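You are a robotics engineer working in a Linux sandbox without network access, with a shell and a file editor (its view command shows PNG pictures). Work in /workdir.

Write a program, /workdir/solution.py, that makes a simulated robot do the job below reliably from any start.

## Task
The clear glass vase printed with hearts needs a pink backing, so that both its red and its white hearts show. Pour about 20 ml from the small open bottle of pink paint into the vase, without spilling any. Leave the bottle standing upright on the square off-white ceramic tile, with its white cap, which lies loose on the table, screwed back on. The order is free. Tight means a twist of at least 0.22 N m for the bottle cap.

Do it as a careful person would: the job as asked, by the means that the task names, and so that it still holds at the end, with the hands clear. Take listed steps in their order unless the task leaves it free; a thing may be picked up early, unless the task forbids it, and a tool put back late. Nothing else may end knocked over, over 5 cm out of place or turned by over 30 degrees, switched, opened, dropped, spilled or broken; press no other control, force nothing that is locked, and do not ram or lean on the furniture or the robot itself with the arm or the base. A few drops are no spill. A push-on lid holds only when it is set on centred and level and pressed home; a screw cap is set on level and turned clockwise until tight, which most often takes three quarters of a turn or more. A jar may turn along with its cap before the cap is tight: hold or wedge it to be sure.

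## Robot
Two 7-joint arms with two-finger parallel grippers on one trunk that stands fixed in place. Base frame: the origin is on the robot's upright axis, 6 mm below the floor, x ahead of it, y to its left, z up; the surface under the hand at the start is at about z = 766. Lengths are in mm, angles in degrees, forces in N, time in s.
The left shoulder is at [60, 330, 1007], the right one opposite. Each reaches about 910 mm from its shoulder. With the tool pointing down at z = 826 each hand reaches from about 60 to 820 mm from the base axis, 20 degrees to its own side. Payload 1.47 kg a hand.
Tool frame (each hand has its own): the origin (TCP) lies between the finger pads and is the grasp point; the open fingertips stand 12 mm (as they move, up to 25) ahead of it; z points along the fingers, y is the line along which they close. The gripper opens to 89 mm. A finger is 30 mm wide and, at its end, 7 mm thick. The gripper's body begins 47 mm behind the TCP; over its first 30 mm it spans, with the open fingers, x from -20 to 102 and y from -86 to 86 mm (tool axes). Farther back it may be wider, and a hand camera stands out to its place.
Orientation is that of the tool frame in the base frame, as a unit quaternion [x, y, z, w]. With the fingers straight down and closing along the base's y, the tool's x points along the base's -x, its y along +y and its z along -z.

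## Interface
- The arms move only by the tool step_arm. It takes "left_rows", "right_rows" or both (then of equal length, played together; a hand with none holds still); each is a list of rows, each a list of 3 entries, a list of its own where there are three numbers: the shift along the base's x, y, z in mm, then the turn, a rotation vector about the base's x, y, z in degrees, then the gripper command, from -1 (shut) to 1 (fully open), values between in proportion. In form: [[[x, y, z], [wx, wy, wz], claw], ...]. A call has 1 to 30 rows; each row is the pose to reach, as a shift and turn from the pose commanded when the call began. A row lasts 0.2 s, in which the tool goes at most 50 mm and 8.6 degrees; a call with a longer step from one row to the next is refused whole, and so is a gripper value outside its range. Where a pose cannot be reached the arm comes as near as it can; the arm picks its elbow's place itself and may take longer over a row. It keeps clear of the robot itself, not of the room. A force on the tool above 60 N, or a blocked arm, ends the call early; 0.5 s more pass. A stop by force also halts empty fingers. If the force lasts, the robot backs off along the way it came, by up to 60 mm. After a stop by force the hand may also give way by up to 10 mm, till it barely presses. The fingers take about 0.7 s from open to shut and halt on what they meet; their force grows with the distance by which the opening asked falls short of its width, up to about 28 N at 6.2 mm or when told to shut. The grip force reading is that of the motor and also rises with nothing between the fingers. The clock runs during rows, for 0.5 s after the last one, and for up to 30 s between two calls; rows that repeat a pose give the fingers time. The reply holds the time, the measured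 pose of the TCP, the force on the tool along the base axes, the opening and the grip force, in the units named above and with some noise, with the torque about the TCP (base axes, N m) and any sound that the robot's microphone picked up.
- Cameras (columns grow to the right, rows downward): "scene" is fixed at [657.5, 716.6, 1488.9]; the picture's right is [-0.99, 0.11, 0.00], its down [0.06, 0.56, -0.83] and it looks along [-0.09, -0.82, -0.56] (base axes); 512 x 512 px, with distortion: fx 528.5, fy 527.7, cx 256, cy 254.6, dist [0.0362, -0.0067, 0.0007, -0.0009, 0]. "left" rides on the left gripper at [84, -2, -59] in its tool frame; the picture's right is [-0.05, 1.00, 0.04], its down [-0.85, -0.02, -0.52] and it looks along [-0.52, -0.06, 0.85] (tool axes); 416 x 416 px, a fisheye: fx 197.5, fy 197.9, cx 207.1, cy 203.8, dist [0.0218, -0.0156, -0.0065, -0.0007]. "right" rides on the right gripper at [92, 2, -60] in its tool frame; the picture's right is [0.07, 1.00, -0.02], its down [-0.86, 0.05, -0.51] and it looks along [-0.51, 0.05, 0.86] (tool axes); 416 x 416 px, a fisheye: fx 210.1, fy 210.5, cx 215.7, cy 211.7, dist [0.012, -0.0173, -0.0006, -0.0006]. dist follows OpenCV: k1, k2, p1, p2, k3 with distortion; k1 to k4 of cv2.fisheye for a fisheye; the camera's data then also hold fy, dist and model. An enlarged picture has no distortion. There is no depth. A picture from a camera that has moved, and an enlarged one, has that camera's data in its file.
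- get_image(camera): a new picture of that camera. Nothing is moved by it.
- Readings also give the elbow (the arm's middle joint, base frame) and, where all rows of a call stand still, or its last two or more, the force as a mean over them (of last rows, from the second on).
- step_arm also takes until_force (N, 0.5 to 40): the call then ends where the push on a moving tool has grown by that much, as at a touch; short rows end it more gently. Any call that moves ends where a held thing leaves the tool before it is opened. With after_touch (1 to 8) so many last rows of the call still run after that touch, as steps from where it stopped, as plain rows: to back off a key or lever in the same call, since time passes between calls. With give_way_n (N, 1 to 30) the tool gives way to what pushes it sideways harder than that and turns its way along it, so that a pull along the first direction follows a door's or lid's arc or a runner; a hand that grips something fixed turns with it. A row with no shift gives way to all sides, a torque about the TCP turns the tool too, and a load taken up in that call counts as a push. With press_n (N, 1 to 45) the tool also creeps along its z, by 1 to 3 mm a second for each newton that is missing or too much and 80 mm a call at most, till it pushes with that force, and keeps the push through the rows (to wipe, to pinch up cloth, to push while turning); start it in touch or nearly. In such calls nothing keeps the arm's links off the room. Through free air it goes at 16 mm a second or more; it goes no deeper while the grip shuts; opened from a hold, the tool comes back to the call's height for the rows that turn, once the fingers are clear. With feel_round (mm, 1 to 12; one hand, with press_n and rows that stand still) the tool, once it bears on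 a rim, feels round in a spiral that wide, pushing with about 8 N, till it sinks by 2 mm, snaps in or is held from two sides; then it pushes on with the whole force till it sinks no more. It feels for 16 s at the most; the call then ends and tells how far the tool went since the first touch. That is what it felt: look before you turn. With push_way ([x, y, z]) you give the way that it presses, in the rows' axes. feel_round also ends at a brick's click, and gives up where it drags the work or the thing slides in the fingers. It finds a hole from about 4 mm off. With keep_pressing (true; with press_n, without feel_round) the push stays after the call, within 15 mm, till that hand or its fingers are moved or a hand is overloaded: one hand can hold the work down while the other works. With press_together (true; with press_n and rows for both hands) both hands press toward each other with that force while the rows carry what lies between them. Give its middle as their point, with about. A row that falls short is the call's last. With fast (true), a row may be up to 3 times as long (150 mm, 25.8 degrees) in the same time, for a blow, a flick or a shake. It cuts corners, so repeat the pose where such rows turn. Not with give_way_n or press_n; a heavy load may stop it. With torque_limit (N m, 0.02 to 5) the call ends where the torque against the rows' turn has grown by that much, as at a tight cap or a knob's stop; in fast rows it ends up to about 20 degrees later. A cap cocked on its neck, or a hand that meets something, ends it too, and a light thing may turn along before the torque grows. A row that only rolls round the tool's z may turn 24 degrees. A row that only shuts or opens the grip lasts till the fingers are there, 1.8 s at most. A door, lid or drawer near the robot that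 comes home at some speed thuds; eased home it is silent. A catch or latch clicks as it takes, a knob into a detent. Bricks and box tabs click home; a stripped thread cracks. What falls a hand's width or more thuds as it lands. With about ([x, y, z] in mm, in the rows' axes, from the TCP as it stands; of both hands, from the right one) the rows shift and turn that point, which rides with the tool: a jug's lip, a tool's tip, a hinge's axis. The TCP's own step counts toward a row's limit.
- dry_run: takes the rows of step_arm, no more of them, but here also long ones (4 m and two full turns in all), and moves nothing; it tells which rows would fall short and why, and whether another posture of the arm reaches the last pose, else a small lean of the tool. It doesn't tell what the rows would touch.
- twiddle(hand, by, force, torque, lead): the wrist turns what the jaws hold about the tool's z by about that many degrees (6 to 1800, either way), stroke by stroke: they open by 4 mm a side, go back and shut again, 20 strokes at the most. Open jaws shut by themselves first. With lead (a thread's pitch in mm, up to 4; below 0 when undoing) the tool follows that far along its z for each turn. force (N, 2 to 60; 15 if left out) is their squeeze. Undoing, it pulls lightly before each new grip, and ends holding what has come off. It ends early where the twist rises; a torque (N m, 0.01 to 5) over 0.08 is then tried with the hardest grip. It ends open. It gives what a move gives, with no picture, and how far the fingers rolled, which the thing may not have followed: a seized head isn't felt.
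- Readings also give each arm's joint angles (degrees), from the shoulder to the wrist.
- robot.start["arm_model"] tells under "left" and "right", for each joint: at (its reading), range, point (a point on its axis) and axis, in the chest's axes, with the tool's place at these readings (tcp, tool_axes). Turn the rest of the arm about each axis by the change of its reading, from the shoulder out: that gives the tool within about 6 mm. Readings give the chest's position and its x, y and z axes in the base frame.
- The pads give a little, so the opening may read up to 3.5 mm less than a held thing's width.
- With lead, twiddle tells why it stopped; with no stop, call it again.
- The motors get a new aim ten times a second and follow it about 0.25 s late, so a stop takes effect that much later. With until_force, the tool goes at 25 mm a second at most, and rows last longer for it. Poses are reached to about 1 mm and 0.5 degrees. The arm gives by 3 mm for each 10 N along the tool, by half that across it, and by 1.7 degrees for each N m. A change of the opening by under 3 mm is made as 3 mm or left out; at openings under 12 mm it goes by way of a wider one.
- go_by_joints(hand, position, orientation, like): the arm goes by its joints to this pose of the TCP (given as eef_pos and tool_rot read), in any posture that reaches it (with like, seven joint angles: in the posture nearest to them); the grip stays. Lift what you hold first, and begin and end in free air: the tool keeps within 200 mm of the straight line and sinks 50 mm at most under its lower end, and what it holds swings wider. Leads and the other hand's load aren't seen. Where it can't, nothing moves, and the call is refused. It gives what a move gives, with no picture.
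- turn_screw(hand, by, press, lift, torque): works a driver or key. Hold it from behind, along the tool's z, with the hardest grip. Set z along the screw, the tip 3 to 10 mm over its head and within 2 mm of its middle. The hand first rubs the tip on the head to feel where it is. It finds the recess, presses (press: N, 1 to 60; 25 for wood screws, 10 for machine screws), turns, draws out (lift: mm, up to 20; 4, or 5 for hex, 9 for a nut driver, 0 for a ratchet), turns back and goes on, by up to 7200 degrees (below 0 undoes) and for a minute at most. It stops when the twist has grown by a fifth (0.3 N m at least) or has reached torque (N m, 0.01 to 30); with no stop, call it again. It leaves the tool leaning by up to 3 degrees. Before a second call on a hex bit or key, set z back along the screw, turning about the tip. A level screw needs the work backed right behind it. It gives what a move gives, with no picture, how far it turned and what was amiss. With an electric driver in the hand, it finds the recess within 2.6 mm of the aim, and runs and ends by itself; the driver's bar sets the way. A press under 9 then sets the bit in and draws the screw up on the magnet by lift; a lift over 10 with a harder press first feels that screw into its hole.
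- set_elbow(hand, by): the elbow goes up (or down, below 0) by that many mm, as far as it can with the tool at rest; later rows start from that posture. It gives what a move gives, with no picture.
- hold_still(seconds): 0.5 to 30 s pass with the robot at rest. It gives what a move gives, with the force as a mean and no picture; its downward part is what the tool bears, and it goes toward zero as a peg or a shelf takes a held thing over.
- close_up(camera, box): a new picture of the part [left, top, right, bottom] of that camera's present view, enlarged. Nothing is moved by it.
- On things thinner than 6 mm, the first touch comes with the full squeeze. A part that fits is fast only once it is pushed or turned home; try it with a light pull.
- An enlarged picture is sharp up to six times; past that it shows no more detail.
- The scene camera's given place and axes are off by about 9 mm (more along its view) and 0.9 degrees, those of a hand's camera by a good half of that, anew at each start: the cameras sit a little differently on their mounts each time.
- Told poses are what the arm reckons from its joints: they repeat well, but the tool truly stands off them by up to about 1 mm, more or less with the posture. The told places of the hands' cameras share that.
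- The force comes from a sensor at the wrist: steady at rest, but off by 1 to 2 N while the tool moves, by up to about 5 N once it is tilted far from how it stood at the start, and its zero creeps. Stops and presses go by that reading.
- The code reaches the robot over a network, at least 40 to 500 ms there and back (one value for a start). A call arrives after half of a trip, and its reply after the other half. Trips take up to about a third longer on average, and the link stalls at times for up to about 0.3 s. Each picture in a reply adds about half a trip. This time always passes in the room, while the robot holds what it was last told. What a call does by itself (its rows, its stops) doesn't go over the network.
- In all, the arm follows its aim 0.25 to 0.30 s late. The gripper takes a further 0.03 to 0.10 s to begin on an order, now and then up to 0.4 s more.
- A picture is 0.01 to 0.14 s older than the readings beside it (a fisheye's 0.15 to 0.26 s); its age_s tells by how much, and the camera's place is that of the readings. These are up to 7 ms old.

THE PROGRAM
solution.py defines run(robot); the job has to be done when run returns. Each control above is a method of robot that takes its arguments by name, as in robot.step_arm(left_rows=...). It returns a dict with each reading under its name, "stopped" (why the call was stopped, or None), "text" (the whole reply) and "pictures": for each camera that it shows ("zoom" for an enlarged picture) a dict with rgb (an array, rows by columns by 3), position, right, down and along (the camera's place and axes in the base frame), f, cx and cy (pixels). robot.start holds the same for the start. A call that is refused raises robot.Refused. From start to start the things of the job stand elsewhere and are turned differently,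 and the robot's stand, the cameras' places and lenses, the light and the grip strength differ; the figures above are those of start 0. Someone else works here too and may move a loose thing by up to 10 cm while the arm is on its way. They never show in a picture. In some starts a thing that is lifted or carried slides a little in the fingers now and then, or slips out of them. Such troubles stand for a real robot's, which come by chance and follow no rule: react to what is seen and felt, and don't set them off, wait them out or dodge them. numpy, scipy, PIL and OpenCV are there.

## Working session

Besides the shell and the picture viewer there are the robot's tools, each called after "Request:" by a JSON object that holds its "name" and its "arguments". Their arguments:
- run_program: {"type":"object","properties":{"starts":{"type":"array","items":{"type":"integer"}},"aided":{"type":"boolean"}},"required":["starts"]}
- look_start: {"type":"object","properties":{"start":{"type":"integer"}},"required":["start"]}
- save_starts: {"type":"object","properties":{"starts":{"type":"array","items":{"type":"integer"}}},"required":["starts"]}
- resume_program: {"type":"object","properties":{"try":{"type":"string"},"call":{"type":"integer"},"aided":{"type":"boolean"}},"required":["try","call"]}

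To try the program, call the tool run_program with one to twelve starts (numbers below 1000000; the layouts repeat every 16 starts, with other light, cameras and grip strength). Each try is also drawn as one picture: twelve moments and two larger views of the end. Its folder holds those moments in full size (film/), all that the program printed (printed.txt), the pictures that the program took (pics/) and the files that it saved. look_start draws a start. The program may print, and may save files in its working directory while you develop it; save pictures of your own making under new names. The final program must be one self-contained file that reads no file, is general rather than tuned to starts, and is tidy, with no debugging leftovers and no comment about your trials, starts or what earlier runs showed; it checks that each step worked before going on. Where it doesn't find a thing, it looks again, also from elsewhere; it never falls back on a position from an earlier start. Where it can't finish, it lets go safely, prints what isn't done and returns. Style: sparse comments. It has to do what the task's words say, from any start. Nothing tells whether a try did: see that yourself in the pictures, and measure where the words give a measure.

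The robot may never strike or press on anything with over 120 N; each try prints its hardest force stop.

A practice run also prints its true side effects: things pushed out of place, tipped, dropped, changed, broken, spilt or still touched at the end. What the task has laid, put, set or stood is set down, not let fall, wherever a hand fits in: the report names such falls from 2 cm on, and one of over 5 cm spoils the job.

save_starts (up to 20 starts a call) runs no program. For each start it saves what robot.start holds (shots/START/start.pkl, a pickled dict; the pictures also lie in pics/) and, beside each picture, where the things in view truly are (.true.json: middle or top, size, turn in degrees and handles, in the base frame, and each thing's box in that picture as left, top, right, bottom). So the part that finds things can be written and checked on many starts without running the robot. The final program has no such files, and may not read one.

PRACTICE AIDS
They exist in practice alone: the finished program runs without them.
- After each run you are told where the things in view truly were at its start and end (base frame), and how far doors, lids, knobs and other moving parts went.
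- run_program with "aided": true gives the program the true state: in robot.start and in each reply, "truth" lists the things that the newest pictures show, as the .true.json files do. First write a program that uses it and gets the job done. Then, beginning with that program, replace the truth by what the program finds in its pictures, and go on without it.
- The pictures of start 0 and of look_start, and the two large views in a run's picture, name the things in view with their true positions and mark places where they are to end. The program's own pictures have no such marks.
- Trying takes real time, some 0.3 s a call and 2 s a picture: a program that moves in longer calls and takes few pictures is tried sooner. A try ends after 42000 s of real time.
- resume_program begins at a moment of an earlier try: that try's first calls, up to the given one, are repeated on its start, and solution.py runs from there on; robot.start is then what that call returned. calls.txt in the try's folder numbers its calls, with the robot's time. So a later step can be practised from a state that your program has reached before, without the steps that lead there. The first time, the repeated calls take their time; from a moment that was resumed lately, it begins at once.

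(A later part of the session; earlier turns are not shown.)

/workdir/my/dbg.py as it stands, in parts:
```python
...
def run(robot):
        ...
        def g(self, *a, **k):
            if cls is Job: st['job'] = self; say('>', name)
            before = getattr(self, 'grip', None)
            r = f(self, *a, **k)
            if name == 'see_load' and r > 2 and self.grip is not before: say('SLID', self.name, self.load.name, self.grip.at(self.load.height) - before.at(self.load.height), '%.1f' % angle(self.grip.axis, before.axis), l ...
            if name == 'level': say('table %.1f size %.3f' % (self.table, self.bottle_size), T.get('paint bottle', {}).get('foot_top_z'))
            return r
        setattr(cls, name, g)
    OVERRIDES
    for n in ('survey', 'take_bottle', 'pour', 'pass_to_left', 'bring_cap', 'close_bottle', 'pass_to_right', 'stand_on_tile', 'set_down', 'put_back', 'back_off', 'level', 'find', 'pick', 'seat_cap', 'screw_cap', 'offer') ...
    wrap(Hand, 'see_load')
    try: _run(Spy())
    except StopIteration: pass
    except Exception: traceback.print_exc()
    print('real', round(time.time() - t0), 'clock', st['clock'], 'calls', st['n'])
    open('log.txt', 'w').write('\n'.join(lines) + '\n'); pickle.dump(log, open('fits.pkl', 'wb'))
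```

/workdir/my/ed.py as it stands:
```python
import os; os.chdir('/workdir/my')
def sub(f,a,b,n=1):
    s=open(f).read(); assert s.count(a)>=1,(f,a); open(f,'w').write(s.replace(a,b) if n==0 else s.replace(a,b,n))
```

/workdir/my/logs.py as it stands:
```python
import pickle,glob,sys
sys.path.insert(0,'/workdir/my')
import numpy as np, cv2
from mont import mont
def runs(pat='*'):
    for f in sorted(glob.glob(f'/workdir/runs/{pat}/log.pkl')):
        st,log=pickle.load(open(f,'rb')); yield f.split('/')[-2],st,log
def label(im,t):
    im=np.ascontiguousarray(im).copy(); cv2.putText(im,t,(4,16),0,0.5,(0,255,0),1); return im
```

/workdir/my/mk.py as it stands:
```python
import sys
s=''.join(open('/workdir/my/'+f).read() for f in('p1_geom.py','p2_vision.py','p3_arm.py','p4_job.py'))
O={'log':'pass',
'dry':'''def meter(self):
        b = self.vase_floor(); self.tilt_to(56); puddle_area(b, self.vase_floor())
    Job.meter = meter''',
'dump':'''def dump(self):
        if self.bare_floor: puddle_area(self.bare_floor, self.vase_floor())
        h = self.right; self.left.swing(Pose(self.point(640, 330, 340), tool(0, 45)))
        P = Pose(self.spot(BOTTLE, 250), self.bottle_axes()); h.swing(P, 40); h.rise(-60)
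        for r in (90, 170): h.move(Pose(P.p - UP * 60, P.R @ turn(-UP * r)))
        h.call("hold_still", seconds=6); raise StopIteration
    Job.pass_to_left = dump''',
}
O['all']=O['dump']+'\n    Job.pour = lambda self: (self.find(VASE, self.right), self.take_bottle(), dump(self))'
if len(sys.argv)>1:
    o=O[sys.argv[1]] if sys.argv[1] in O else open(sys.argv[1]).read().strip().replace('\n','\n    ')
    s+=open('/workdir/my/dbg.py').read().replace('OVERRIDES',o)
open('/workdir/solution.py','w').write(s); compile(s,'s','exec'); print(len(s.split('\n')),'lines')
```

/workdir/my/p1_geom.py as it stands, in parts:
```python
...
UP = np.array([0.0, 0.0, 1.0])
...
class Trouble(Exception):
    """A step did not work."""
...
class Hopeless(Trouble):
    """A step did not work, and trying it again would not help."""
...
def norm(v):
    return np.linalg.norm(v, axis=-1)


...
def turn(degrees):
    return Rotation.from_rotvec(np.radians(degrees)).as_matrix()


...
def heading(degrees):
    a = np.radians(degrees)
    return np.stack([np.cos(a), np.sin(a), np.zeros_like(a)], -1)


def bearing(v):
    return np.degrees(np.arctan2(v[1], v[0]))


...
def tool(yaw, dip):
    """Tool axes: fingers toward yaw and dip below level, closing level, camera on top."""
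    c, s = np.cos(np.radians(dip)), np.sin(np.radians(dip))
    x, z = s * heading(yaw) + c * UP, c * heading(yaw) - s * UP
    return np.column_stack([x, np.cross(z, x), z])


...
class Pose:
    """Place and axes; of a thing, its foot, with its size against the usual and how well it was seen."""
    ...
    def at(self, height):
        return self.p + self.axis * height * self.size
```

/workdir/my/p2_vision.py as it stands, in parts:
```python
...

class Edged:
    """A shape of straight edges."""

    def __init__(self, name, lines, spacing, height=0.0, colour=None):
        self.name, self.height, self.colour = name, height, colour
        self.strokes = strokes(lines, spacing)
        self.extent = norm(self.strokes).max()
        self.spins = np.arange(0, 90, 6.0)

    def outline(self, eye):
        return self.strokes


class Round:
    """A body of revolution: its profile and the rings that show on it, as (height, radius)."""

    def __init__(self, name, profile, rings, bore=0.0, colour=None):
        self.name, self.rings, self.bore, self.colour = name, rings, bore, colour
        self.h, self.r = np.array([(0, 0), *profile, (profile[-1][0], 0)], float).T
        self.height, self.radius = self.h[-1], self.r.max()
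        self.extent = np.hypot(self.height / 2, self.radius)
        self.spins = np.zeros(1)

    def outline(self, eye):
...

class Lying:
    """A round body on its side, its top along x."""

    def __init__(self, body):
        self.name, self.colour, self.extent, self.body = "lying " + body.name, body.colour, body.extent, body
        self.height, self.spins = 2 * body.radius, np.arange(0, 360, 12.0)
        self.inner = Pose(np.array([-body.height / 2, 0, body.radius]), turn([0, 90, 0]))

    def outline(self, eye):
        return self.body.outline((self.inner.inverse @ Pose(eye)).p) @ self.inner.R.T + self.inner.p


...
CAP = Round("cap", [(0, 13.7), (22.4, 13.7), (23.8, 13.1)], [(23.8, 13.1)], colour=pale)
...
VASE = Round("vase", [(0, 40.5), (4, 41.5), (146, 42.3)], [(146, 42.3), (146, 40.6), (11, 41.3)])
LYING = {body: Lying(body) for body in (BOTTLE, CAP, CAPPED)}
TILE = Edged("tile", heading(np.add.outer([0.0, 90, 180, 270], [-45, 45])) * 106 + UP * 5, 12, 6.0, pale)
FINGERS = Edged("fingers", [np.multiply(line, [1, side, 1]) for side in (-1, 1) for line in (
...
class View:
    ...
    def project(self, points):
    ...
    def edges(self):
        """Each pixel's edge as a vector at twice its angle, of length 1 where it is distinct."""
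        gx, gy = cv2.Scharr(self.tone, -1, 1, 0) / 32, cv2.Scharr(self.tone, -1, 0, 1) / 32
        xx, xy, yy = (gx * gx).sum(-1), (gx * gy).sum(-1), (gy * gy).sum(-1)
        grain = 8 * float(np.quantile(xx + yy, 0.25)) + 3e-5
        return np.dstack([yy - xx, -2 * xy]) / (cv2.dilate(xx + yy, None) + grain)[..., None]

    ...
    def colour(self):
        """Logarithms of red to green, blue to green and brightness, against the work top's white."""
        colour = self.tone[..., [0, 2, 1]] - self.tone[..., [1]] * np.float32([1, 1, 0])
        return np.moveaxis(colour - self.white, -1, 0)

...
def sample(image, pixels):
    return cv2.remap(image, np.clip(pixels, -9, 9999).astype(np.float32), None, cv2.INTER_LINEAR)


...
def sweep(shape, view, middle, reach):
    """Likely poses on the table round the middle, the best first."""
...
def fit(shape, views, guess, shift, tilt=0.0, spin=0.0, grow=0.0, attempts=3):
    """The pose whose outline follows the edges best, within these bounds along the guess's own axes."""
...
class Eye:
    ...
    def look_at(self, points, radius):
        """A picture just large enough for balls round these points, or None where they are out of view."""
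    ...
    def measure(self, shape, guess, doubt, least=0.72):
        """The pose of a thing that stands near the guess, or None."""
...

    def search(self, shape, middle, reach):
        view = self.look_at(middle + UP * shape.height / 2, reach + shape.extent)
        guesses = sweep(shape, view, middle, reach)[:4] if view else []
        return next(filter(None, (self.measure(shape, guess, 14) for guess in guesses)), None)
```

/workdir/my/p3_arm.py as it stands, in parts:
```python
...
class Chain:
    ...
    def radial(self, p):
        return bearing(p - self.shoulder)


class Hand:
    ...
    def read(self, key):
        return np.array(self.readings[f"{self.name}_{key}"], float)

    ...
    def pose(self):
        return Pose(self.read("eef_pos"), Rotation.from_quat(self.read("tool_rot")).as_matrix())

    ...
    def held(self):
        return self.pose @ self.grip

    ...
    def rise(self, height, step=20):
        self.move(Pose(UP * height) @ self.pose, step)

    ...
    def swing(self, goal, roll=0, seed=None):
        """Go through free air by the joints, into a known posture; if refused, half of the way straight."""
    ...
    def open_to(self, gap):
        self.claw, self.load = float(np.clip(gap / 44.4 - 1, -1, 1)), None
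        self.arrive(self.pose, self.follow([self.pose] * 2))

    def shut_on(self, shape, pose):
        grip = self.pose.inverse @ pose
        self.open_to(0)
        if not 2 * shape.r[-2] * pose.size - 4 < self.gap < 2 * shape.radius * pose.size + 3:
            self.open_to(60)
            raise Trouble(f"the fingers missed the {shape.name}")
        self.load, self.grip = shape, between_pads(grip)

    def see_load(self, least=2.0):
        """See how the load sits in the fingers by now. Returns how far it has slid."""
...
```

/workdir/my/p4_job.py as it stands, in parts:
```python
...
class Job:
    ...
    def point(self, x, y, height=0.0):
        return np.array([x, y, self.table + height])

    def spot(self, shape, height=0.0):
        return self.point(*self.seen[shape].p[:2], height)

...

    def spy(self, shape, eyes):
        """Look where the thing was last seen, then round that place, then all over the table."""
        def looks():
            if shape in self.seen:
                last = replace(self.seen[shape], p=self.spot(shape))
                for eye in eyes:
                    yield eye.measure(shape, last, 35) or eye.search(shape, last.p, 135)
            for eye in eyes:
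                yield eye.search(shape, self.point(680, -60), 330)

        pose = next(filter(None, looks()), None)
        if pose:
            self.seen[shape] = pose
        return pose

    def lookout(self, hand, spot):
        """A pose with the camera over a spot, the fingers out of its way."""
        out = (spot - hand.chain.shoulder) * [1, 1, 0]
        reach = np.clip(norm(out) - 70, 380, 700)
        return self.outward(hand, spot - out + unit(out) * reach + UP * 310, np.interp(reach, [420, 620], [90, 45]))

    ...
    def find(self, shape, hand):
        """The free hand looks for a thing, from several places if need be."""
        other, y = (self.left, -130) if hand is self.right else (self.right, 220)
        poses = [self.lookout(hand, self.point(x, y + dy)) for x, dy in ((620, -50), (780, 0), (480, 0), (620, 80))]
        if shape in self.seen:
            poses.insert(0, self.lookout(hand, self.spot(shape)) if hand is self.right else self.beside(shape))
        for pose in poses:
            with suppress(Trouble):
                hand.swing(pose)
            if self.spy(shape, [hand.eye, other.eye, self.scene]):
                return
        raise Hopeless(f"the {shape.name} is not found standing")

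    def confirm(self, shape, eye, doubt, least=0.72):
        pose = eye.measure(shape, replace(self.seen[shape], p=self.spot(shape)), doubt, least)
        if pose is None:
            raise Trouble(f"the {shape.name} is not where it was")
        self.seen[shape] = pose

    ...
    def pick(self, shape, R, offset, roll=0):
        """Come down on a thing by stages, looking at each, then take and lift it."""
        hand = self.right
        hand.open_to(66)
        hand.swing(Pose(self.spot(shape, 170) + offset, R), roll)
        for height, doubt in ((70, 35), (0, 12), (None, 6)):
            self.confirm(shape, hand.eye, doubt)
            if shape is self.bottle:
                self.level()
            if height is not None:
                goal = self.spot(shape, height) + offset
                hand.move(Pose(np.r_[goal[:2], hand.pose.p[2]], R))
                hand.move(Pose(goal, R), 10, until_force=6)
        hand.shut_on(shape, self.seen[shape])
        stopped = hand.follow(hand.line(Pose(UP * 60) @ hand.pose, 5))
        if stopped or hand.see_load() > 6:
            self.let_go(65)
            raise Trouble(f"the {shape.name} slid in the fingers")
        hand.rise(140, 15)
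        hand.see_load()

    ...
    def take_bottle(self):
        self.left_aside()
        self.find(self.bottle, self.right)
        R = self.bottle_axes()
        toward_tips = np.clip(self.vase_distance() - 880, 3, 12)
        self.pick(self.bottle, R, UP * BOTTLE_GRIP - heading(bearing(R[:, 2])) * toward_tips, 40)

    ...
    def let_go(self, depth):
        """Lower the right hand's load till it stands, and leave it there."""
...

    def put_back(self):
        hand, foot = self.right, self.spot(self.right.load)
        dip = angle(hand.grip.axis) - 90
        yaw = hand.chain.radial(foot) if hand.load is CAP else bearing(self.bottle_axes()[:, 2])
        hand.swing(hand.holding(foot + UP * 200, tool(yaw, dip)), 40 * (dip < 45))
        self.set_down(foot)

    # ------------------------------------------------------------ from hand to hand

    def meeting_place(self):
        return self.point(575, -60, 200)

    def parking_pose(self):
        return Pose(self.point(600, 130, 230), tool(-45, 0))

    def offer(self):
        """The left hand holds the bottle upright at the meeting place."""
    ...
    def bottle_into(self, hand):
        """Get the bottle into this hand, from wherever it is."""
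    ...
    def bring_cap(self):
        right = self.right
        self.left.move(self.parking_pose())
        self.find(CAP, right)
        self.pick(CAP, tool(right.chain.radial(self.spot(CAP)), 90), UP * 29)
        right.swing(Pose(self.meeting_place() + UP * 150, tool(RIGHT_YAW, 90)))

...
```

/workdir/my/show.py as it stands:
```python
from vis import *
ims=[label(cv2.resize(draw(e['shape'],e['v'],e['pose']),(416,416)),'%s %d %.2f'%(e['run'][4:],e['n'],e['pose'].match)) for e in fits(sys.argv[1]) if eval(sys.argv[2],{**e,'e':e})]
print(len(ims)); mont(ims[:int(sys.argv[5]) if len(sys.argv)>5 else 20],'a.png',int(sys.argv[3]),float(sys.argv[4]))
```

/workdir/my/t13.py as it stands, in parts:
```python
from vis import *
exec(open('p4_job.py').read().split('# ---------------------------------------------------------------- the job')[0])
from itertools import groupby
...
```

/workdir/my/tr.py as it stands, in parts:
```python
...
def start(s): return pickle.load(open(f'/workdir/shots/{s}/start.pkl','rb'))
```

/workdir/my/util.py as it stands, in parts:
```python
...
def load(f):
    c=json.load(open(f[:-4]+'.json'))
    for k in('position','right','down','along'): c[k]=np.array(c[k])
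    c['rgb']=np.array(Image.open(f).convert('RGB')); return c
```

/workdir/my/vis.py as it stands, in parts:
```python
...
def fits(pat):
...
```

```bash
cd /workdir/my && ls ../runs | tail -12; python show.py '020*' '"cap" in kind' 5 0.6 25; grep -v fingers ../runs/020_start8/log.txt | cut -c1-170 | tail -70; cat vis.py
```

```text
018_start96
018_start97
018_start98
019_start200
019_start201
019_start202
019_start203
019_start204
019_start205
019_start206
019_start207
020_start8
17
  0   0.0 > survey
  3   0.0 fit paint bottle <genexpr> measure [ 680.4 -240.6  762. ] tilt 0.0 size 0.986 match 0.93 err [-8.6 10.4  5.9] 0
  5   0.0 fit vase <genexpr> measure [ 842.  -246.1  762. ] tilt 0.0 size 0.990 match 0.92 err [-9.   9.9  5.3] 0
  7   0.0 fit cap <genexpr> measure [ 492.7 -205.7  762. ] tilt 0.0 size 0.986 match 1.00 err [-7.3 10.3  5.8] 0
  9   0.0 fit tile <genexpr> measure [599.5  -1.7 762. ] tilt 0.0 size 0.987 match 0.99 err [-8.5  7.3  6. ] 0
 19  18.4 > pour
 20  23.1 > find
 22  25.1 fit cap looks measure [ 499.8 -218.7  756. ] tilt 0.0 size 1.013 match 1.00 err [-0.2 -2.7  0.2] 0
 26  32.9 fit cap confirm measure [ 499.7 -217.2  756. ] tilt 0.0 size 0.999 match 0.99 err [-0.3 -1.2 -0. ] 0
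 28  37.7 fit cap confirm measure [ 499.4 -216.8  756. ] tilt 0.0 size 0.997 match 0.99 err [-0.6 -0.8 -0. ] 0
 34  54.3 STOP step_arm stopped in row 16 (right hand): the force on the tool changed by as much as was asked; the [560.5, -150.2, 780.8] 26.8 88.7
 38  60.2 fit lying cap looks measure [ 578.9 -157.3  756. ] tilt 0.0 size 0.993 match 0.99 err
 39  60.2 fit lying cap confirm measure [ 578.5 -157.3  756. ] tilt 0.0 size 0.992 match 0.99 err
 41  64.3 fit lying cap confirm measure [ 578.9 -158.8  756. ] tilt 0.0 size 0.991 match 0.98 err
 45  72.2 fit lying cap confirm measure [ 579.2 -157.5  756. ] tilt 0.0 size 0.990 match 0.96 err
 47  76.8 fit lying cap confirm measure [ 578.6 -157.6  756. ] tilt 0.0 size 0.995 match 0.99 err
 52  90.0 ELBOW [304.0, -381.8, 1169.2]
 53  93.7 STOP step_arm stopped in row 16 (right hand): the force on the tool changed by as much as was asked; the [560.1, -150.2, 780.5] 26.8 88.7
 53  93.7 ELBOW [317.9, -380.0, 1145.9]
 54  94.9 ELBOW [317.9, -380.0, 1145.9]
 55  97.3 ELBOW [268.0, -375.0, 1214.9]
 57  99.4 fit cap looks measure [ 569.7 -147.2  756. ] tilt 0.0 size 1.006 match 0.99 err [-0.3 -0.2  0.1] 180
 58  99.4 fit cap confirm measure [ 569.7 -147.6  756. ] tilt 0.0 size 1.006 match 0.99 err [-0.3 -0.6  0.1] 180
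 60 103.9 fit cap confirm measure [ 570.1 -148.6  756. ] tilt 0.0 size 1.010 match 0.99 err [ 0.1 -1.6  0.1] 180
 64 111.8 fit cap confirm measure [ 570. -148.  756.] tilt 0.0 size 1.004 match 0.99 err [-0. -1.  0.] 180
 66 116.6 fit cap confirm measure [ 569.6 -147.8  756. ] tilt 0.0 size 1.005 match 0.94 err [-0.4 -0.8  0.1] 180
 71 129.9 ELBOW [302.9, -380.9, 1171.1]
 72 133.7 STOP step_arm stopped in row 16 (right hand): the force on the tool changed by as much as was asked; the [559.7, -150.1, 781.0] 26.4 88.7
 72 133.7 ELBOW [317.7, -379.0, 1147.1]
 73 135.1 ELBOW [317.7, -379.0, 1147.1]
 74 137.5 ELBOW [266.9, -374.9, 1216.1]
 76 139.5 fit lying cap looks measure [ 576.  -161.3  756. ] tilt 0.0 size 0.990 match 0.97 err
 77 139.5 fit lying cap confirm measure [ 575.9 -161.4  756. ] tilt 0.0 size 0.989 match 0.98 err
 79 143.3 fit lying cap confirm measure [ 575.4 -164.2  756. ] tilt 0.0 size 0.997 match 0.97 err
import sys,time; sys.path.insert(0,'/workdir/my')
from logs import *
import os,tr
for f in ('p1_geom.py','p2_vision.py'): exec(open('/workdir/my/'+f).read())
np.set_printoptions(precision=1,suppress=True,linewidth=170)
def draw(shape,view,pose,im=None,col=(0,255,0),g=0.7):
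    if im is None: im=(255*(view.rgb/255.)**g).astype(np.uint8)
    for a,b in np.clip(view.outline(shape,pose)[0],-3000,3000):
        m=a+(b-a)*.3; n=a+(b-a)*.7
        cv2.line(im,tuple(int(v) for v in np.round(m*16)),tuple(int(v) for v in np.round(n*16)),col,1,cv2.LINE_AA,4)
    return im
def tpose(t):
    return Pose(np.array(t['centre'][:2]+[t['centre'][2]-t['size'][2]/2]),turn(UP*t['yaw']) if t['size'][0]==150 else LEVEL)
MOUNTS=pickle.load(open('/workdir/my/mounts.pkl','rb'))
NAMES={'b':'paint bottle','k':'paint bottle','c':'bottle cap','v':'heart print vase','t':'ceramic tile'}
SH={'b':BOTTLE,'k':CAPPED,'c':CAP,'v':VASE,'t':TILE}
def view(n,e,log=None):
    C=Pose(); w=np.float32(0)
    if (n,e['cam']) in MOUNTS:
        x=MOUNTS[n,e['cam']]; H=Pose(*e['hands'][e['cam']][:2]); C=H@Pose(x[:3],turn(x[3:])).inverse@H.inverse
    if log:
        v=View([k for k in log if k['tag']=='survey' and k['cam']==e['cam']][0]['pic'],C,w); v.balance(); w=v.white
    return View(e['pic'],C,w)
def fits(pat):
    for f in sorted(glob.glob(f'/workdir/runs/{pat}/fits.pkl')):
        for e in pickle.load(open(f,'rb')):
            e['run']=f.split('/')[-2]; e['views']=[]
            for lens,p,R,w in e['pics']:
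                v=View(lens,Pose(),w); v.pose=Pose(p,R); e['views'].append(v)
            e['v']=e['views'][0]; e['pose']=Pose(**e['pose']); e['shape']={s.name:s for s in(*SH.values(),FINGERS,*LYING.values())}.get(e['kind'],VASE)
            if 'guess' in e: e['guess']=Pose(**e['guess'])
            yield e
```

View /workdir/my/a.png

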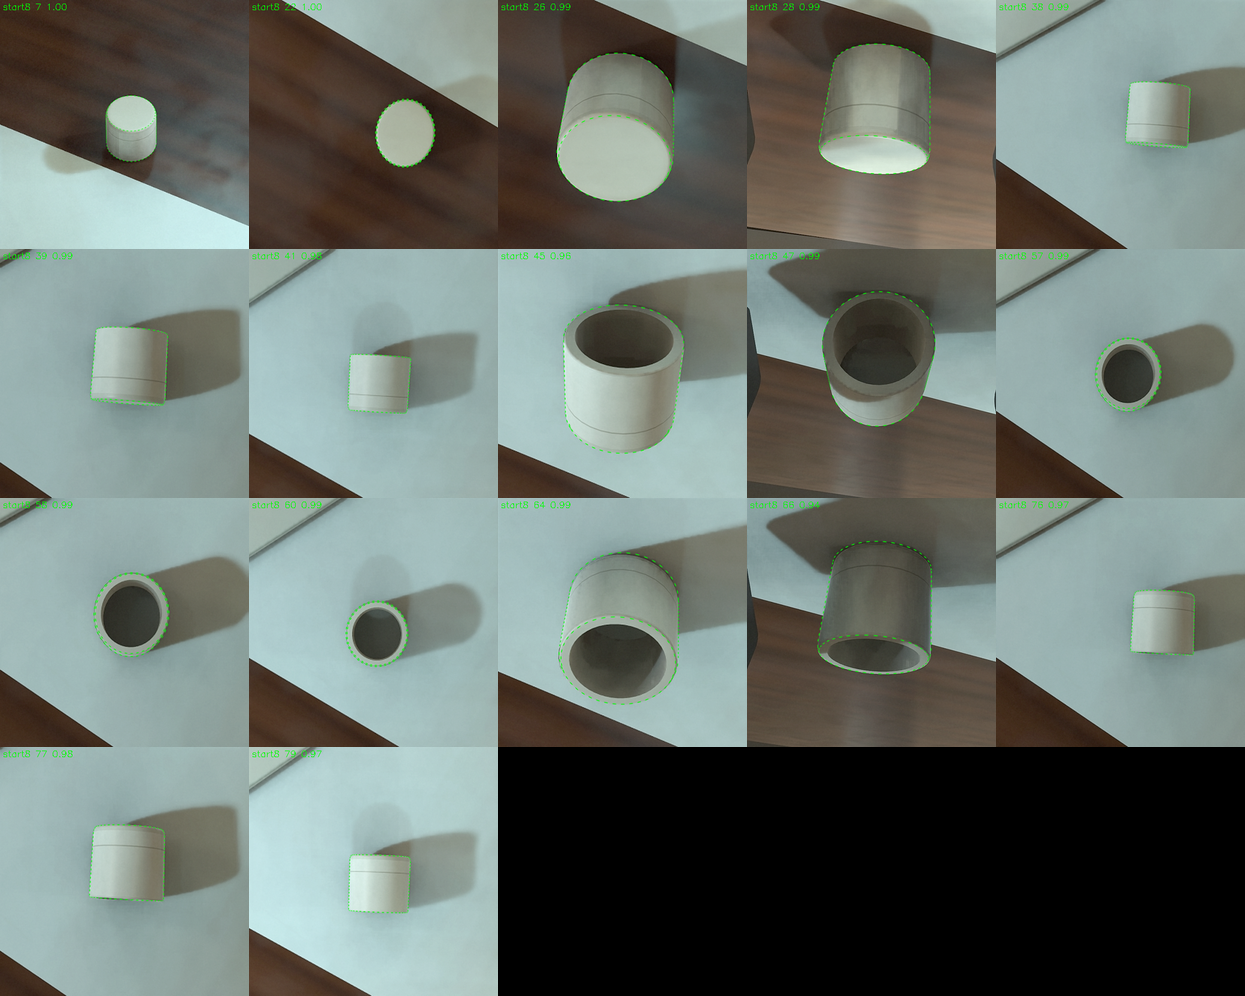

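```bash
cd /workdir/my && cat > t16.py <<'E'
import json,glob,numpy as np,cv2
im=np.full((1000,1300,3),255,np.uint8)
P=lambda x,y:(int(650-y),int(1150-x))
names={}
for s in range(36):
    d=json.load(open(glob.glob(f'/workdir/shots/{s}/pics/*scene.true.json')[0]))
    d=d if isinstance(d,list) else d.get('things',d)
    T={}
    for t in d:
        c=t['centre']; n=t['name']; names.setdefault(n,[]).append(c)
        col={'paint bottle':(200,0,200),'bottle cap':(0,150,0),'heart print vase':(0,0,255),'ceramic tile':(255,150,0)}.get(n,(120,120,120))
        if t['size'][0]<400: cv2.polylines(im,[np.int32([P(*q) for q in cv2.boxPoints(((c[0],c[1]),tuple(t['size'][:2]),t['yaw']))])],True,col,1)
cv2.circle(im,P(60,-330),560,(0,0,0),1); cv2.circle(im,P(575,-60),5,(0,0,0),-1)
cv2.imwrite('a.png',im)
for n,v in names.items(): print(n,len(v),np.min(v,0),np.max(v,0))
import pickle; print(pickle.load(open('/workdir/shots/0/start.pkl','rb'))['arm_model']['right']['range'])
E
python t16.py
```

```text
Traceback (most recent call last):
  File "/workdir/my/t16.py", line 12, in <module>
    if t['size'][0]<400: cv2.polylines(im,[np.int32([P(*q) for q in cv2.boxPoints(((c[0],c[1]),tuple(t['size'][:2]),t['yaw']))])],True,col,1)
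       ~^^^^^^^^
KeyError: 'size'
```

View /workdir/my/a.png

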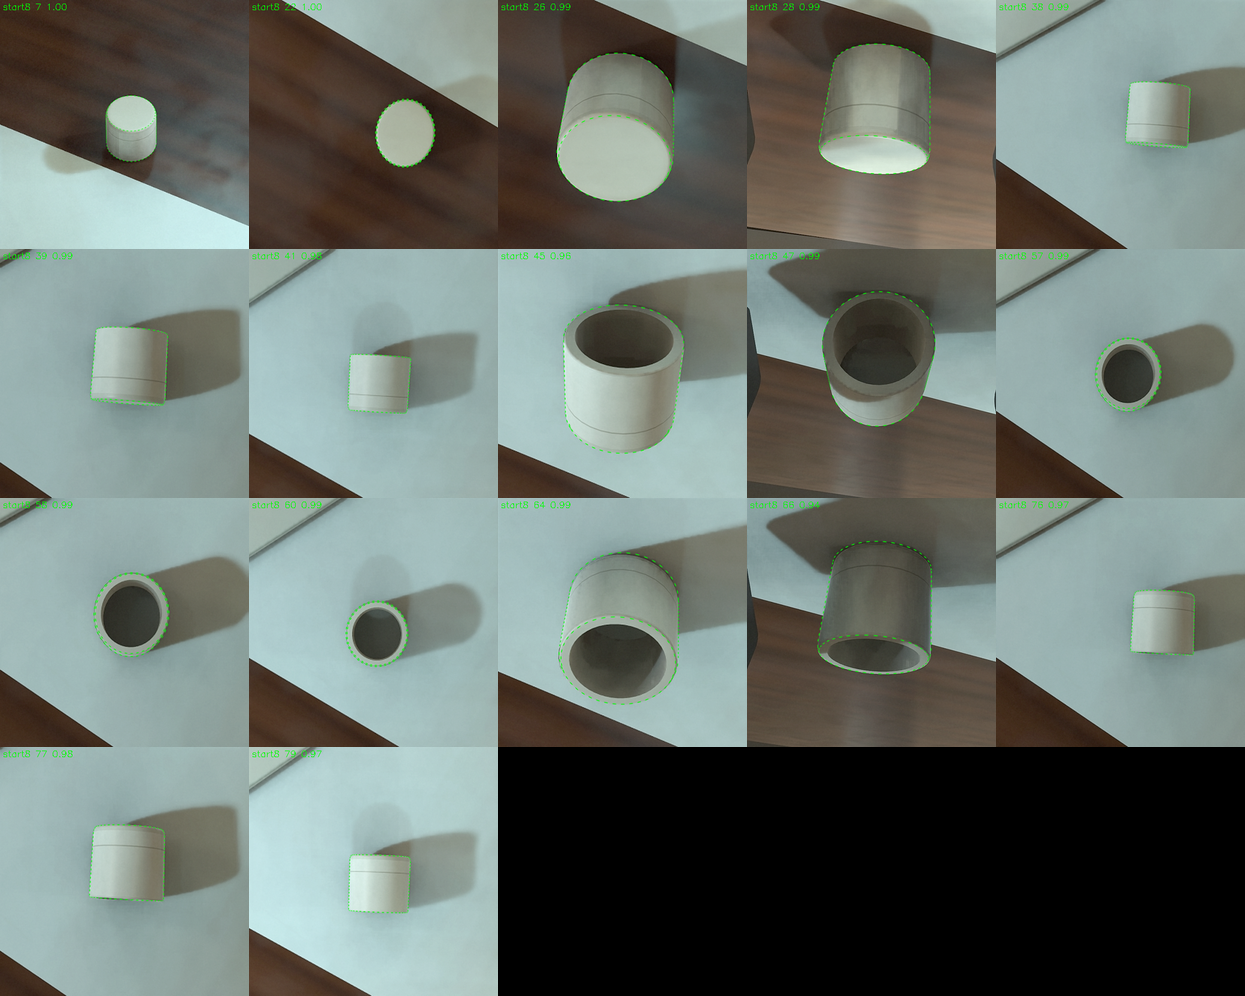

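```bash
cd /workdir/my && sed -i "s/if t\['size'\]\[0\]<400/if t.get('size',[999])[0]<400/; s/t\['yaw'\]/t.get('yaw',0)/; s/c=t\['centre'\]; n/c=t.get('centre',[0,0,0]); n/" t16.py && python t16.py | cut -c1-200 | tail -40
```

```text
paint bottle 36 [ 522. -290.  795.] [794.  37. 811.]
heart print vase 36 [ 658. -349.  826.] [909.  54. 843.]
ceramic tile 36 [ 506. -137.  756.] [750. 164. 773.]
string art plaque 24 [ 589. -445.  912.] [ 679. -291.  932.]
bottle cap 18 [ 442. -257.  766.] [502. -98. 782.]
easel strut 6 [ 577. -484.  891.] [ 609. -426.  906.]
butterfly box lid 8 [ 609. -481.  839.] [ 655. -420.  855.]
butterfly box flap 7 [ 627. -409.  809.] [ 652. -346.  826.]
butterfly box 3 [ 609. -480.  795.] [ 640. -418.  808.]
bead case lid 1 [ 785. -535.  919.] [ 785. -535.  919.]
[[-175.0, 175.0], [-116.0, 118.0], [-175.0, 175.0], [-3.0, 181.0], [-175.0, 175.0], [-95.0, 178.0], [-175.0, 175.0]]
```

View /workdir/my/a.png

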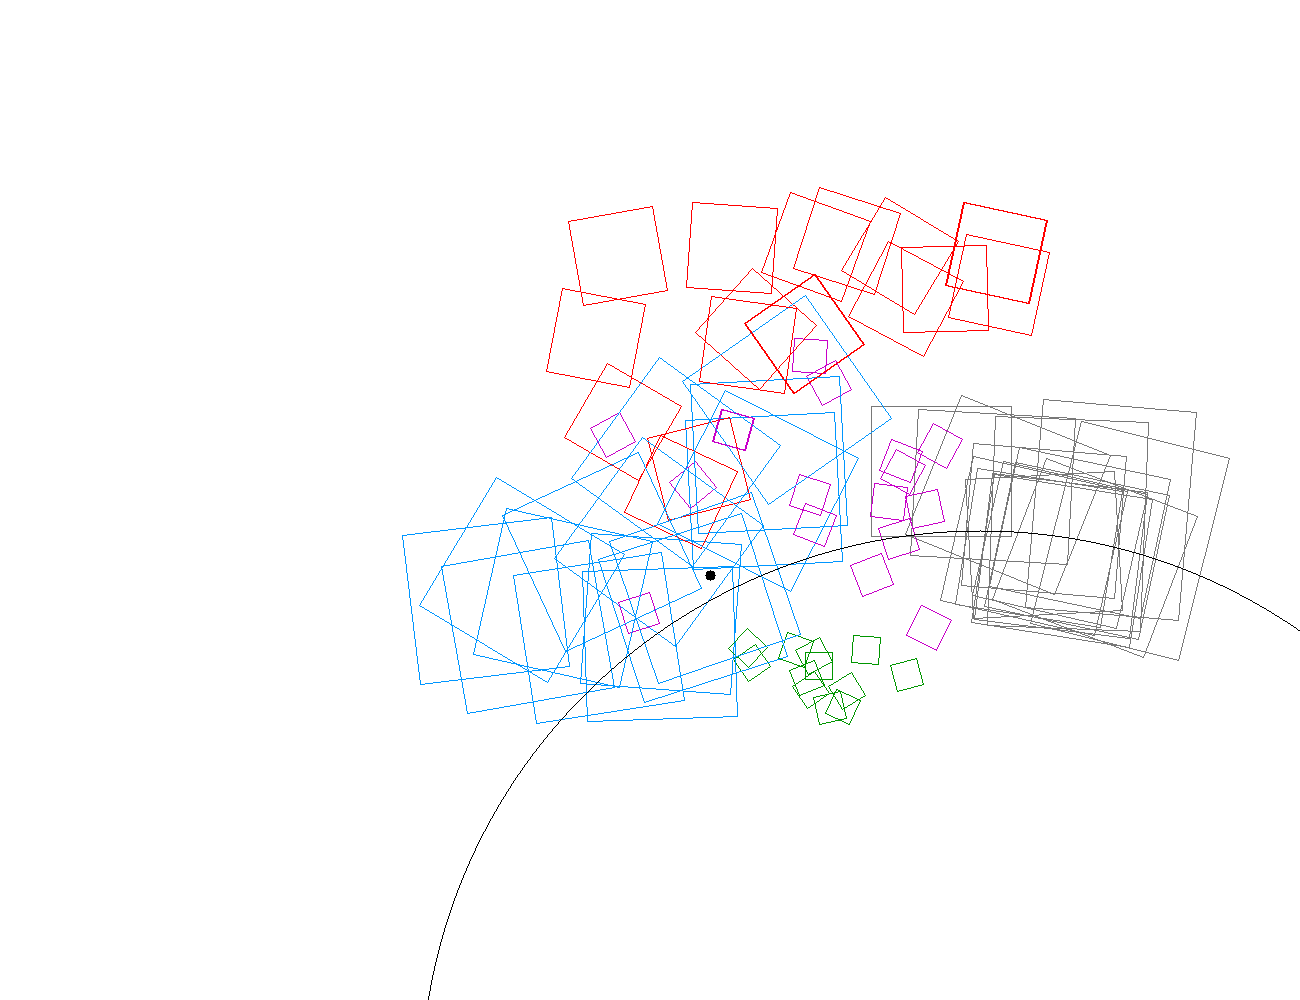

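```bash
cd /workdir/my && mkdir -p old/v4 && cp p?_*.py old/v4/ && cat > edit1.py <<'E'
from ed import sub
V,J='p2_vision.py','p4_job.py'
sub(V,'''class Edged:
    """A shape of straight edges."""
''','''class Shape:
    """How a thing looks. Its body is its shape when upright, and sits in it at the pose inner."""
    inner, spins = Pose(), np.zeros(1)

    @cached_property
    def body(self):
        return self


class Edged(Shape):
    """A shape of straight edges."""
''')
sub(V,'class Round:','class Round(Shape):')
sub(V,'''self.radius)
        self.spins = np.zeros(1)
''','''self.radius)
''')
sub(V,'class Lying:','class Lying(Shape):')
sub(V,'''TILE = Edged(''','''CAP_MOUTH = Edged("cap's mouth", heading(np.add.outer(np.arange(0, 360, 9), [0, 9])) * 10.9 + UP * CAP.height, 5, 30.0)
TILE = Edged(''')
sub(V,'''    def search(self, shape, middle, reach):''','''    def search(self, shape, middle, reach, least=0.72):''')
sub(V,'self.measure(shape, guess, 14) for','self.measure(shape, guess, 14, least) for')
sub(J,'self.point(*self.seen[shape].p[:2], height)','self.point(*self.seen[shape.body].p[:2], height)')
sub(J,'''    def spy(self, shape, eyes):''','''    def spy(self, shape, eyes, least=0.72):''')
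sub(J,'''            if shape in self.seen:
                last = replace(self.seen[shape], p=self.spot(shape))
                for eye in eyes:
                    yield eye.measure(shape, last, 35) or eye.search(shape, last.p, 135)
            for eye in eyes:
                yield eye.search(shape, self.point(680, -60), 330)
''','''            if shape.body in self.seen:
                last = replace(self.seen[shape.body], p=self.spot(shape))
                for eye in eyes:
                    yield eye.measure(shape, last, 35, least) or eye.search(shape, last.p, 135, least)
            for eye in eyes:
                yield eye.search(shape, self.point(680, -60), 330, least)
''')
sub(J,'''        if pose:
            self.seen[shape] = pose
''','''        if pose:
            self.seen[shape.body] = pose
''')
sub(J,'''            if self.spy(shape, [hand.eye, other.eye, self.scene]):
                return
        raise Hopeless(f"the {shape.name} is not found standing")
''','''            eyes = [hand.eye, other.eye, self.scene]
            if self.spy(shape, eyes) or shape in LYING and self.spy(LYING[shape], eyes, 0.82):
                return
        raise Hopeless(f"the {shape.name} is not found")

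    def find_upright(self, shape):
        """Find the bottle or the cap, see from above how it rests, and stand it up if it has fallen."""
        hand = self.right
        for _ in range(6):
            self.find(shape, hand)
            with suppress(Trouble):
                hand.swing(self.lookout(hand, self.spot(shape)))
            standing = hand.eye.measure(shape, Pose(self.spot(shape)), 25, -1)
            lying = standing.match < 0.88 and hand.eye.search(LYING[shape], self.spot(shape), 60, 0.8)
            if lying and lying.match > standing.match:
                self.tip_up(LYING[shape], lying)
            elif shape is CAP and hand.eye.measure(CAP_MOUTH, standing, 1):
                self.tip_up(CAP, standing)
            else:
                return
        raise Hopeless(f"the {shape.name} does not come to stand")
''')
sub(J,'''replace(self.seen[shape], p=self.spot(shape)), doubt, least)''','''replace(self.seen[shape.body], p=self.spot(shape)), doubt, least)''')
sub(J,'''is not where it was")
        self.seen[shape] = pose''','''is not where it was")
        self.seen[shape.body] = pose''')
sub(J,'hand.shut_on(shape, self.seen[shape])','hand.shut_on(shape.body, self.seen[shape.body] @ shape.inner)')
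sub(J,'self.find(self.bottle, self.right)','self.find_upright(self.bottle)')
sub(J,'self.find(CAP, right)','self.find_upright(CAP)')
sub(J,'''    # ------------------------------------------------------------ from hand to hand
''','''    def clear_spot(self, body):
        """A place within easy reach, as far as can be from the other things."""
        others = [shape for shape in (VASE, TILE, CAP) if shape in self.seen and shape is not body]
        places = self.point(*self.right.chain.shoulder[:2]) + heading(np.arange(18.0, 46, 3)) * 545
        return max(places, key=lambda p: min([60] + [norm(p - self.spot(shape)) - shape.extent for shape in others]))

    def tip_up(self, shape, pose):
        """Give a fallen thing a quarter turn, its far end upward. One that lies far off is only fetched nearer."""
        print(f"The {shape.body.name} has fallen over.")
        hand, place, yaw = self.right, self.clear_spot(shape.body), bearing(pose.R[:, 0])
        out = (pose.p - hand.chain.shoulder) * [1, 1, 0]
        if shape.body is CAP and out @ heading(yaw) < 0:
            yaw += 180
        near = norm(out + heading(yaw) * 100) < 690
        self.seen[shape.body] = replace(pose, R=turn(UP * yaw))
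        self.pick(shape, tool(yaw, 110 if near else 90), UP * 29 + heading(yaw) * 6 * near)
        hand.swing(Pose(place + UP * 200, tool(hand.chain.radial(place), 30 if near else 90)), 40 * near)
        hand.see_load()
        lowest = min(hand.held.p[2], hand.held.at(shape.body.height)[2], hand.pose.p[2] - 25)
        hand.rise(self.table + 25 - lowest, 12)
        self.let_go(40)

    # ------------------------------------------------------------ from hand to hand
''')
E
python edit1.py && cat > t17.py <<'E'
from vis import *
for e in fits('020*'):
    if 'cap' not in e['kind']: continue
    v=e['v']; g=Pose(e['pose'].p)
    a=fit(CAP,[v],g,[25,25,0],grow=.08); m=fit(CAP_MOUTH,[v],replace(a,size=1.),[1,1,0],spin=8,grow=.08)
    c=sweep(LYING[CAP],v,g.p,30)[:2]; b=[fit(LYING[CAP],[v],x,[14,14,0],spin=8,grow=.08).match for x in c]
    print(e['n'],e['kind'],'up %.2f mouth %.2f size %.3f'%(a.match,m.match,m.size),'lying',np.round(b,2).tolist())
for e in fits('019*'):
    if e['kind']=='cap' and e['args'][0][0][0]==35:
        m=fit(CAP_MOUTH,[e['v']],replace(e['pose'],size=1.),[1,1,0],spin=8,grow=.08); print(e['run'],e['n'],'%.2f %.2f'%(e['pose'].match,m.match),end=' | ')
E
python t17.py
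```

```text
7 cap up 1.00 mouth 0.68 size 1.080 lying [1.0, 0.57]
22 cap up 1.00 mouth 0.52 size 1.080 lying [0.53]
26 cap up 0.99 mouth 0.49 size 1.080 lying [0.53]
28 cap up 0.99 mouth 0.65 size 1.013 lying [0.68]
38 lying cap up 0.55 mouth 0.65 size 1.028 lying [0.99, 0.66]
39 lying cap up 0.65 mouth 0.33 size 1.080 lying [0.97, 0.75]
41 lying cap up 0.73 mouth 0.37 size 1.080 lying [0.98, 0.79]
45 lying cap up 0.63 mouth 0.57 size 1.069 lying [0.96, 0.41]
47 lying cap up 0.45 mouth 0.47 size 0.996 lying [0.99, 0.43]
57 cap up 0.99 mouth 1.00 size 1.016 lying [0.67, 0.69]
58 cap up 0.99 mouth 1.00 size 1.018 lying [0.69]
60 cap up 1.00 mouth 1.00 size 0.995 lying [0.7]
64 cap up 0.99 mouth 1.00 size 1.019 lying [0.8, 0.5]
66 cap up 0.95 mouth 1.00 size 1.016 lying [0.74, 0.46]
76 lying cap up 0.71 mouth 0.73 size 1.080 lying [0.98, 0.62]
77 lying cap up 0.71 mouth 0.64 size 1.080 lying [0.79, 0.97]
79 lying cap up 0.70 mouth 0.46 size 1.080 lying [0.97, 0.84]
019_start200 105 1.00 0.55 | 019_start200 108 1.00 0.53 | 019_start201 112 0.92 0.38 | 019_start201 115 1.00 0.58 | 019_start202 113 1.00 0.63 | 019_start202 116 1.00 0.51 | 019_start203 108 0.99 0.56 | 019_start203 111 1.00 0.52 | 019_start204 112 0.99 0.47 | 019_start204 115 1.00 0.46 | 019_start205 112 0.96 0.35 | 019_start205 115 1.00 0.47 | 019_start206 109 1.00 0.60 | 019_start206 112 1.00 0.56 | 019_start207 107 1.00 0.58 | 019_start207 110 1.00 0.63 | 019_start207 125 0.32 0.37 | 019_start207 130 0.97 0.86 | 
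```

```bash
cd /workdir/my && python show.py '019_start207' '"cap" == kind and n>120' 5 0.6 10
```

```text
9
```

View /workdir/my/a.png

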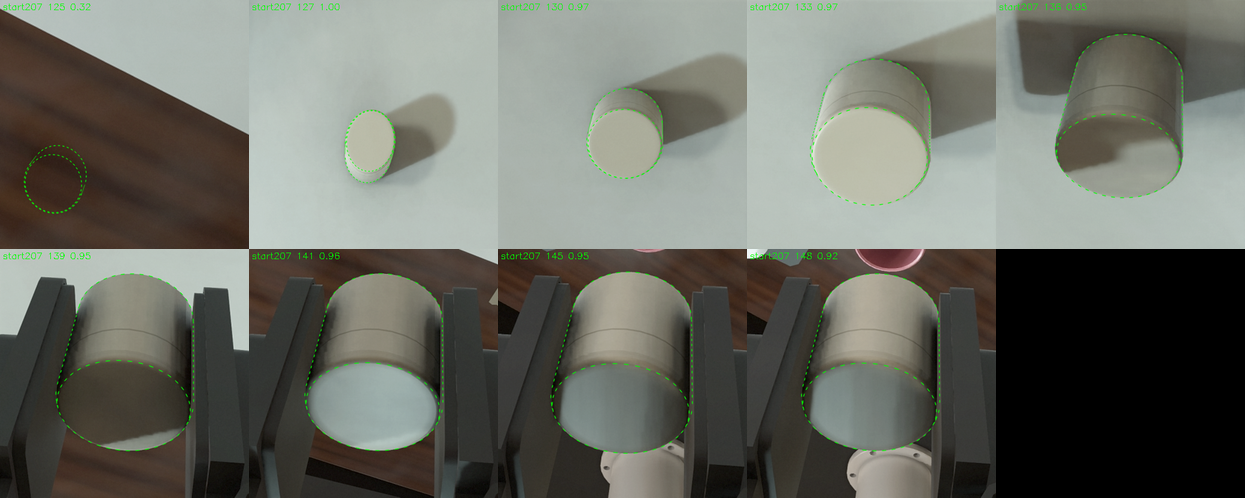

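```bash
cd /workdir/my && cat > t17.py <<'E'
from vis import *
def test(e):
    v,p=e['v'],e['pose']
    rings = heading(np.arange(0, 360, 10)) * np.reshape([9.5, 12.2], (2, 1, 1)) * p.size + p.at(CAP.height)
    a,b=sample(v.colour[2],v.project(rings))
    return np.median(b-a), fit(CAP_MOUTH,[v],p,[.4,.4,0],grow=.02,attempts=1).match
for e in fits('020*'):
    if e['kind']=='cap': print(e['n'],'%.2f %.2f'%test(e))
R=np.array([test(e) for e in fits('01[89]*') if e['kind']=='cap' and e['args'][0][0][0] in(35,14) and e['pose'].match>.8])
print(len(R),np.sort(R,0)[-6:].T.round(2).tolist())
E
python t17.py
```

```text
7 -0.00 0.33
22 -0.01 0.19
26 -0.03 0.21
28 -0.01 0.56
57 1.12 1.00
58 1.09 1.00
60 1.23 1.00
64 0.95 1.00
66 0.56 1.00
31 [[0.01, 0.01, 0.01, 0.01, 0.02, 0.02], [0.38, 0.38, 0.54, 0.57, 0.61, 0.62]]
```

```bash
cd /workdir/my && cat > edit2.py <<'E'
from ed import sub
import re
V,J='p2_vision.py','p4_job.py'
s=open(V).read(); s=re.sub(r'CAP_MOUTH = .*\n','',s)
s+='''
    def sees_into(self, cap):
        """Whether the cap that stands there shows its dark inside."""
        view = self.look_at(cap.at(CAP.height), 25)
        rings = np.multiply.outer([9.5, 12.2], heading(np.arange(0, 360, 10))) * cap.size + cap.at(CAP.height)
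        inside, rim = sample(view.colour[2], view.project(rings))
        return np.median(rim - inside) > 0.3
'''
open(V,'w').write(s)
sub(J,'''            with suppress(Trouble):
                hand.swing(self.lookout(hand, self.spot(shape)))
            standing = hand.eye.measure(shape, Pose(self.spot(shape)), 25, -1)
''','''            hand.swing(self.lookout(hand, self.spot(shape)))
            standing = hand.eye.measure(shape, Pose(self.spot(shape)), 25) or Pose()
''')
sub(J,'''            elif shape is CAP and hand.eye.measure(CAP_MOUTH, standing, 1):
''','''            elif shape is CAP and standing.match and hand.eye.sees_into(standing):
''')
E
python edit2.py; cat > x2.py <<'E'
Job.pour = lambda self: None
_pick, _sot = Job.pick, Job.stand_on_tile
drops = {'cap': 2, 'bottle': 1}
rng = np.random.default_rng(int(abs(robot.start['right_eef_pos'][0]) * 10))
def pick(self, shape, R, offset, roll=0):
    _pick(self, shape, R, offset, roll); h = self.right
    if shape is CAP and abs(R[2, 2]) > 0.99 and drops['cap']:
        drops['cap'] -= 1
        h.swing(Pose(self.clear_spot(CAP) + UP * 200, tool(20, 50)), 0); h.rise(-130)
        h.open_to(60); raise Trouble('test: cap let fall')
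Job.pick = pick
def sot(self):
    if drops['bottle']:
        drops['bottle'] -= 1; self.bottle_into(self.right); h = self.right
        h.swing(Pose(self.clear_spot(CAP) + UP * 220, turn(heading(rng.uniform(0, 360)) * 32) @ tool(20, 65)), 0); h.rise(-125)
        h.open_to(80); raise Trouble('test: bottle let fall')
    _sot(self)
Job.stand_on_tile = sot
E
sed -i "s/'seat_cap', 'screw_cap', 'offer')/'seat_cap', 'screw_cap', 'offer', 'tip_up', 'find_upright')/" dbg.py; python mk.py x2.py
```

```text
1140 lines
```

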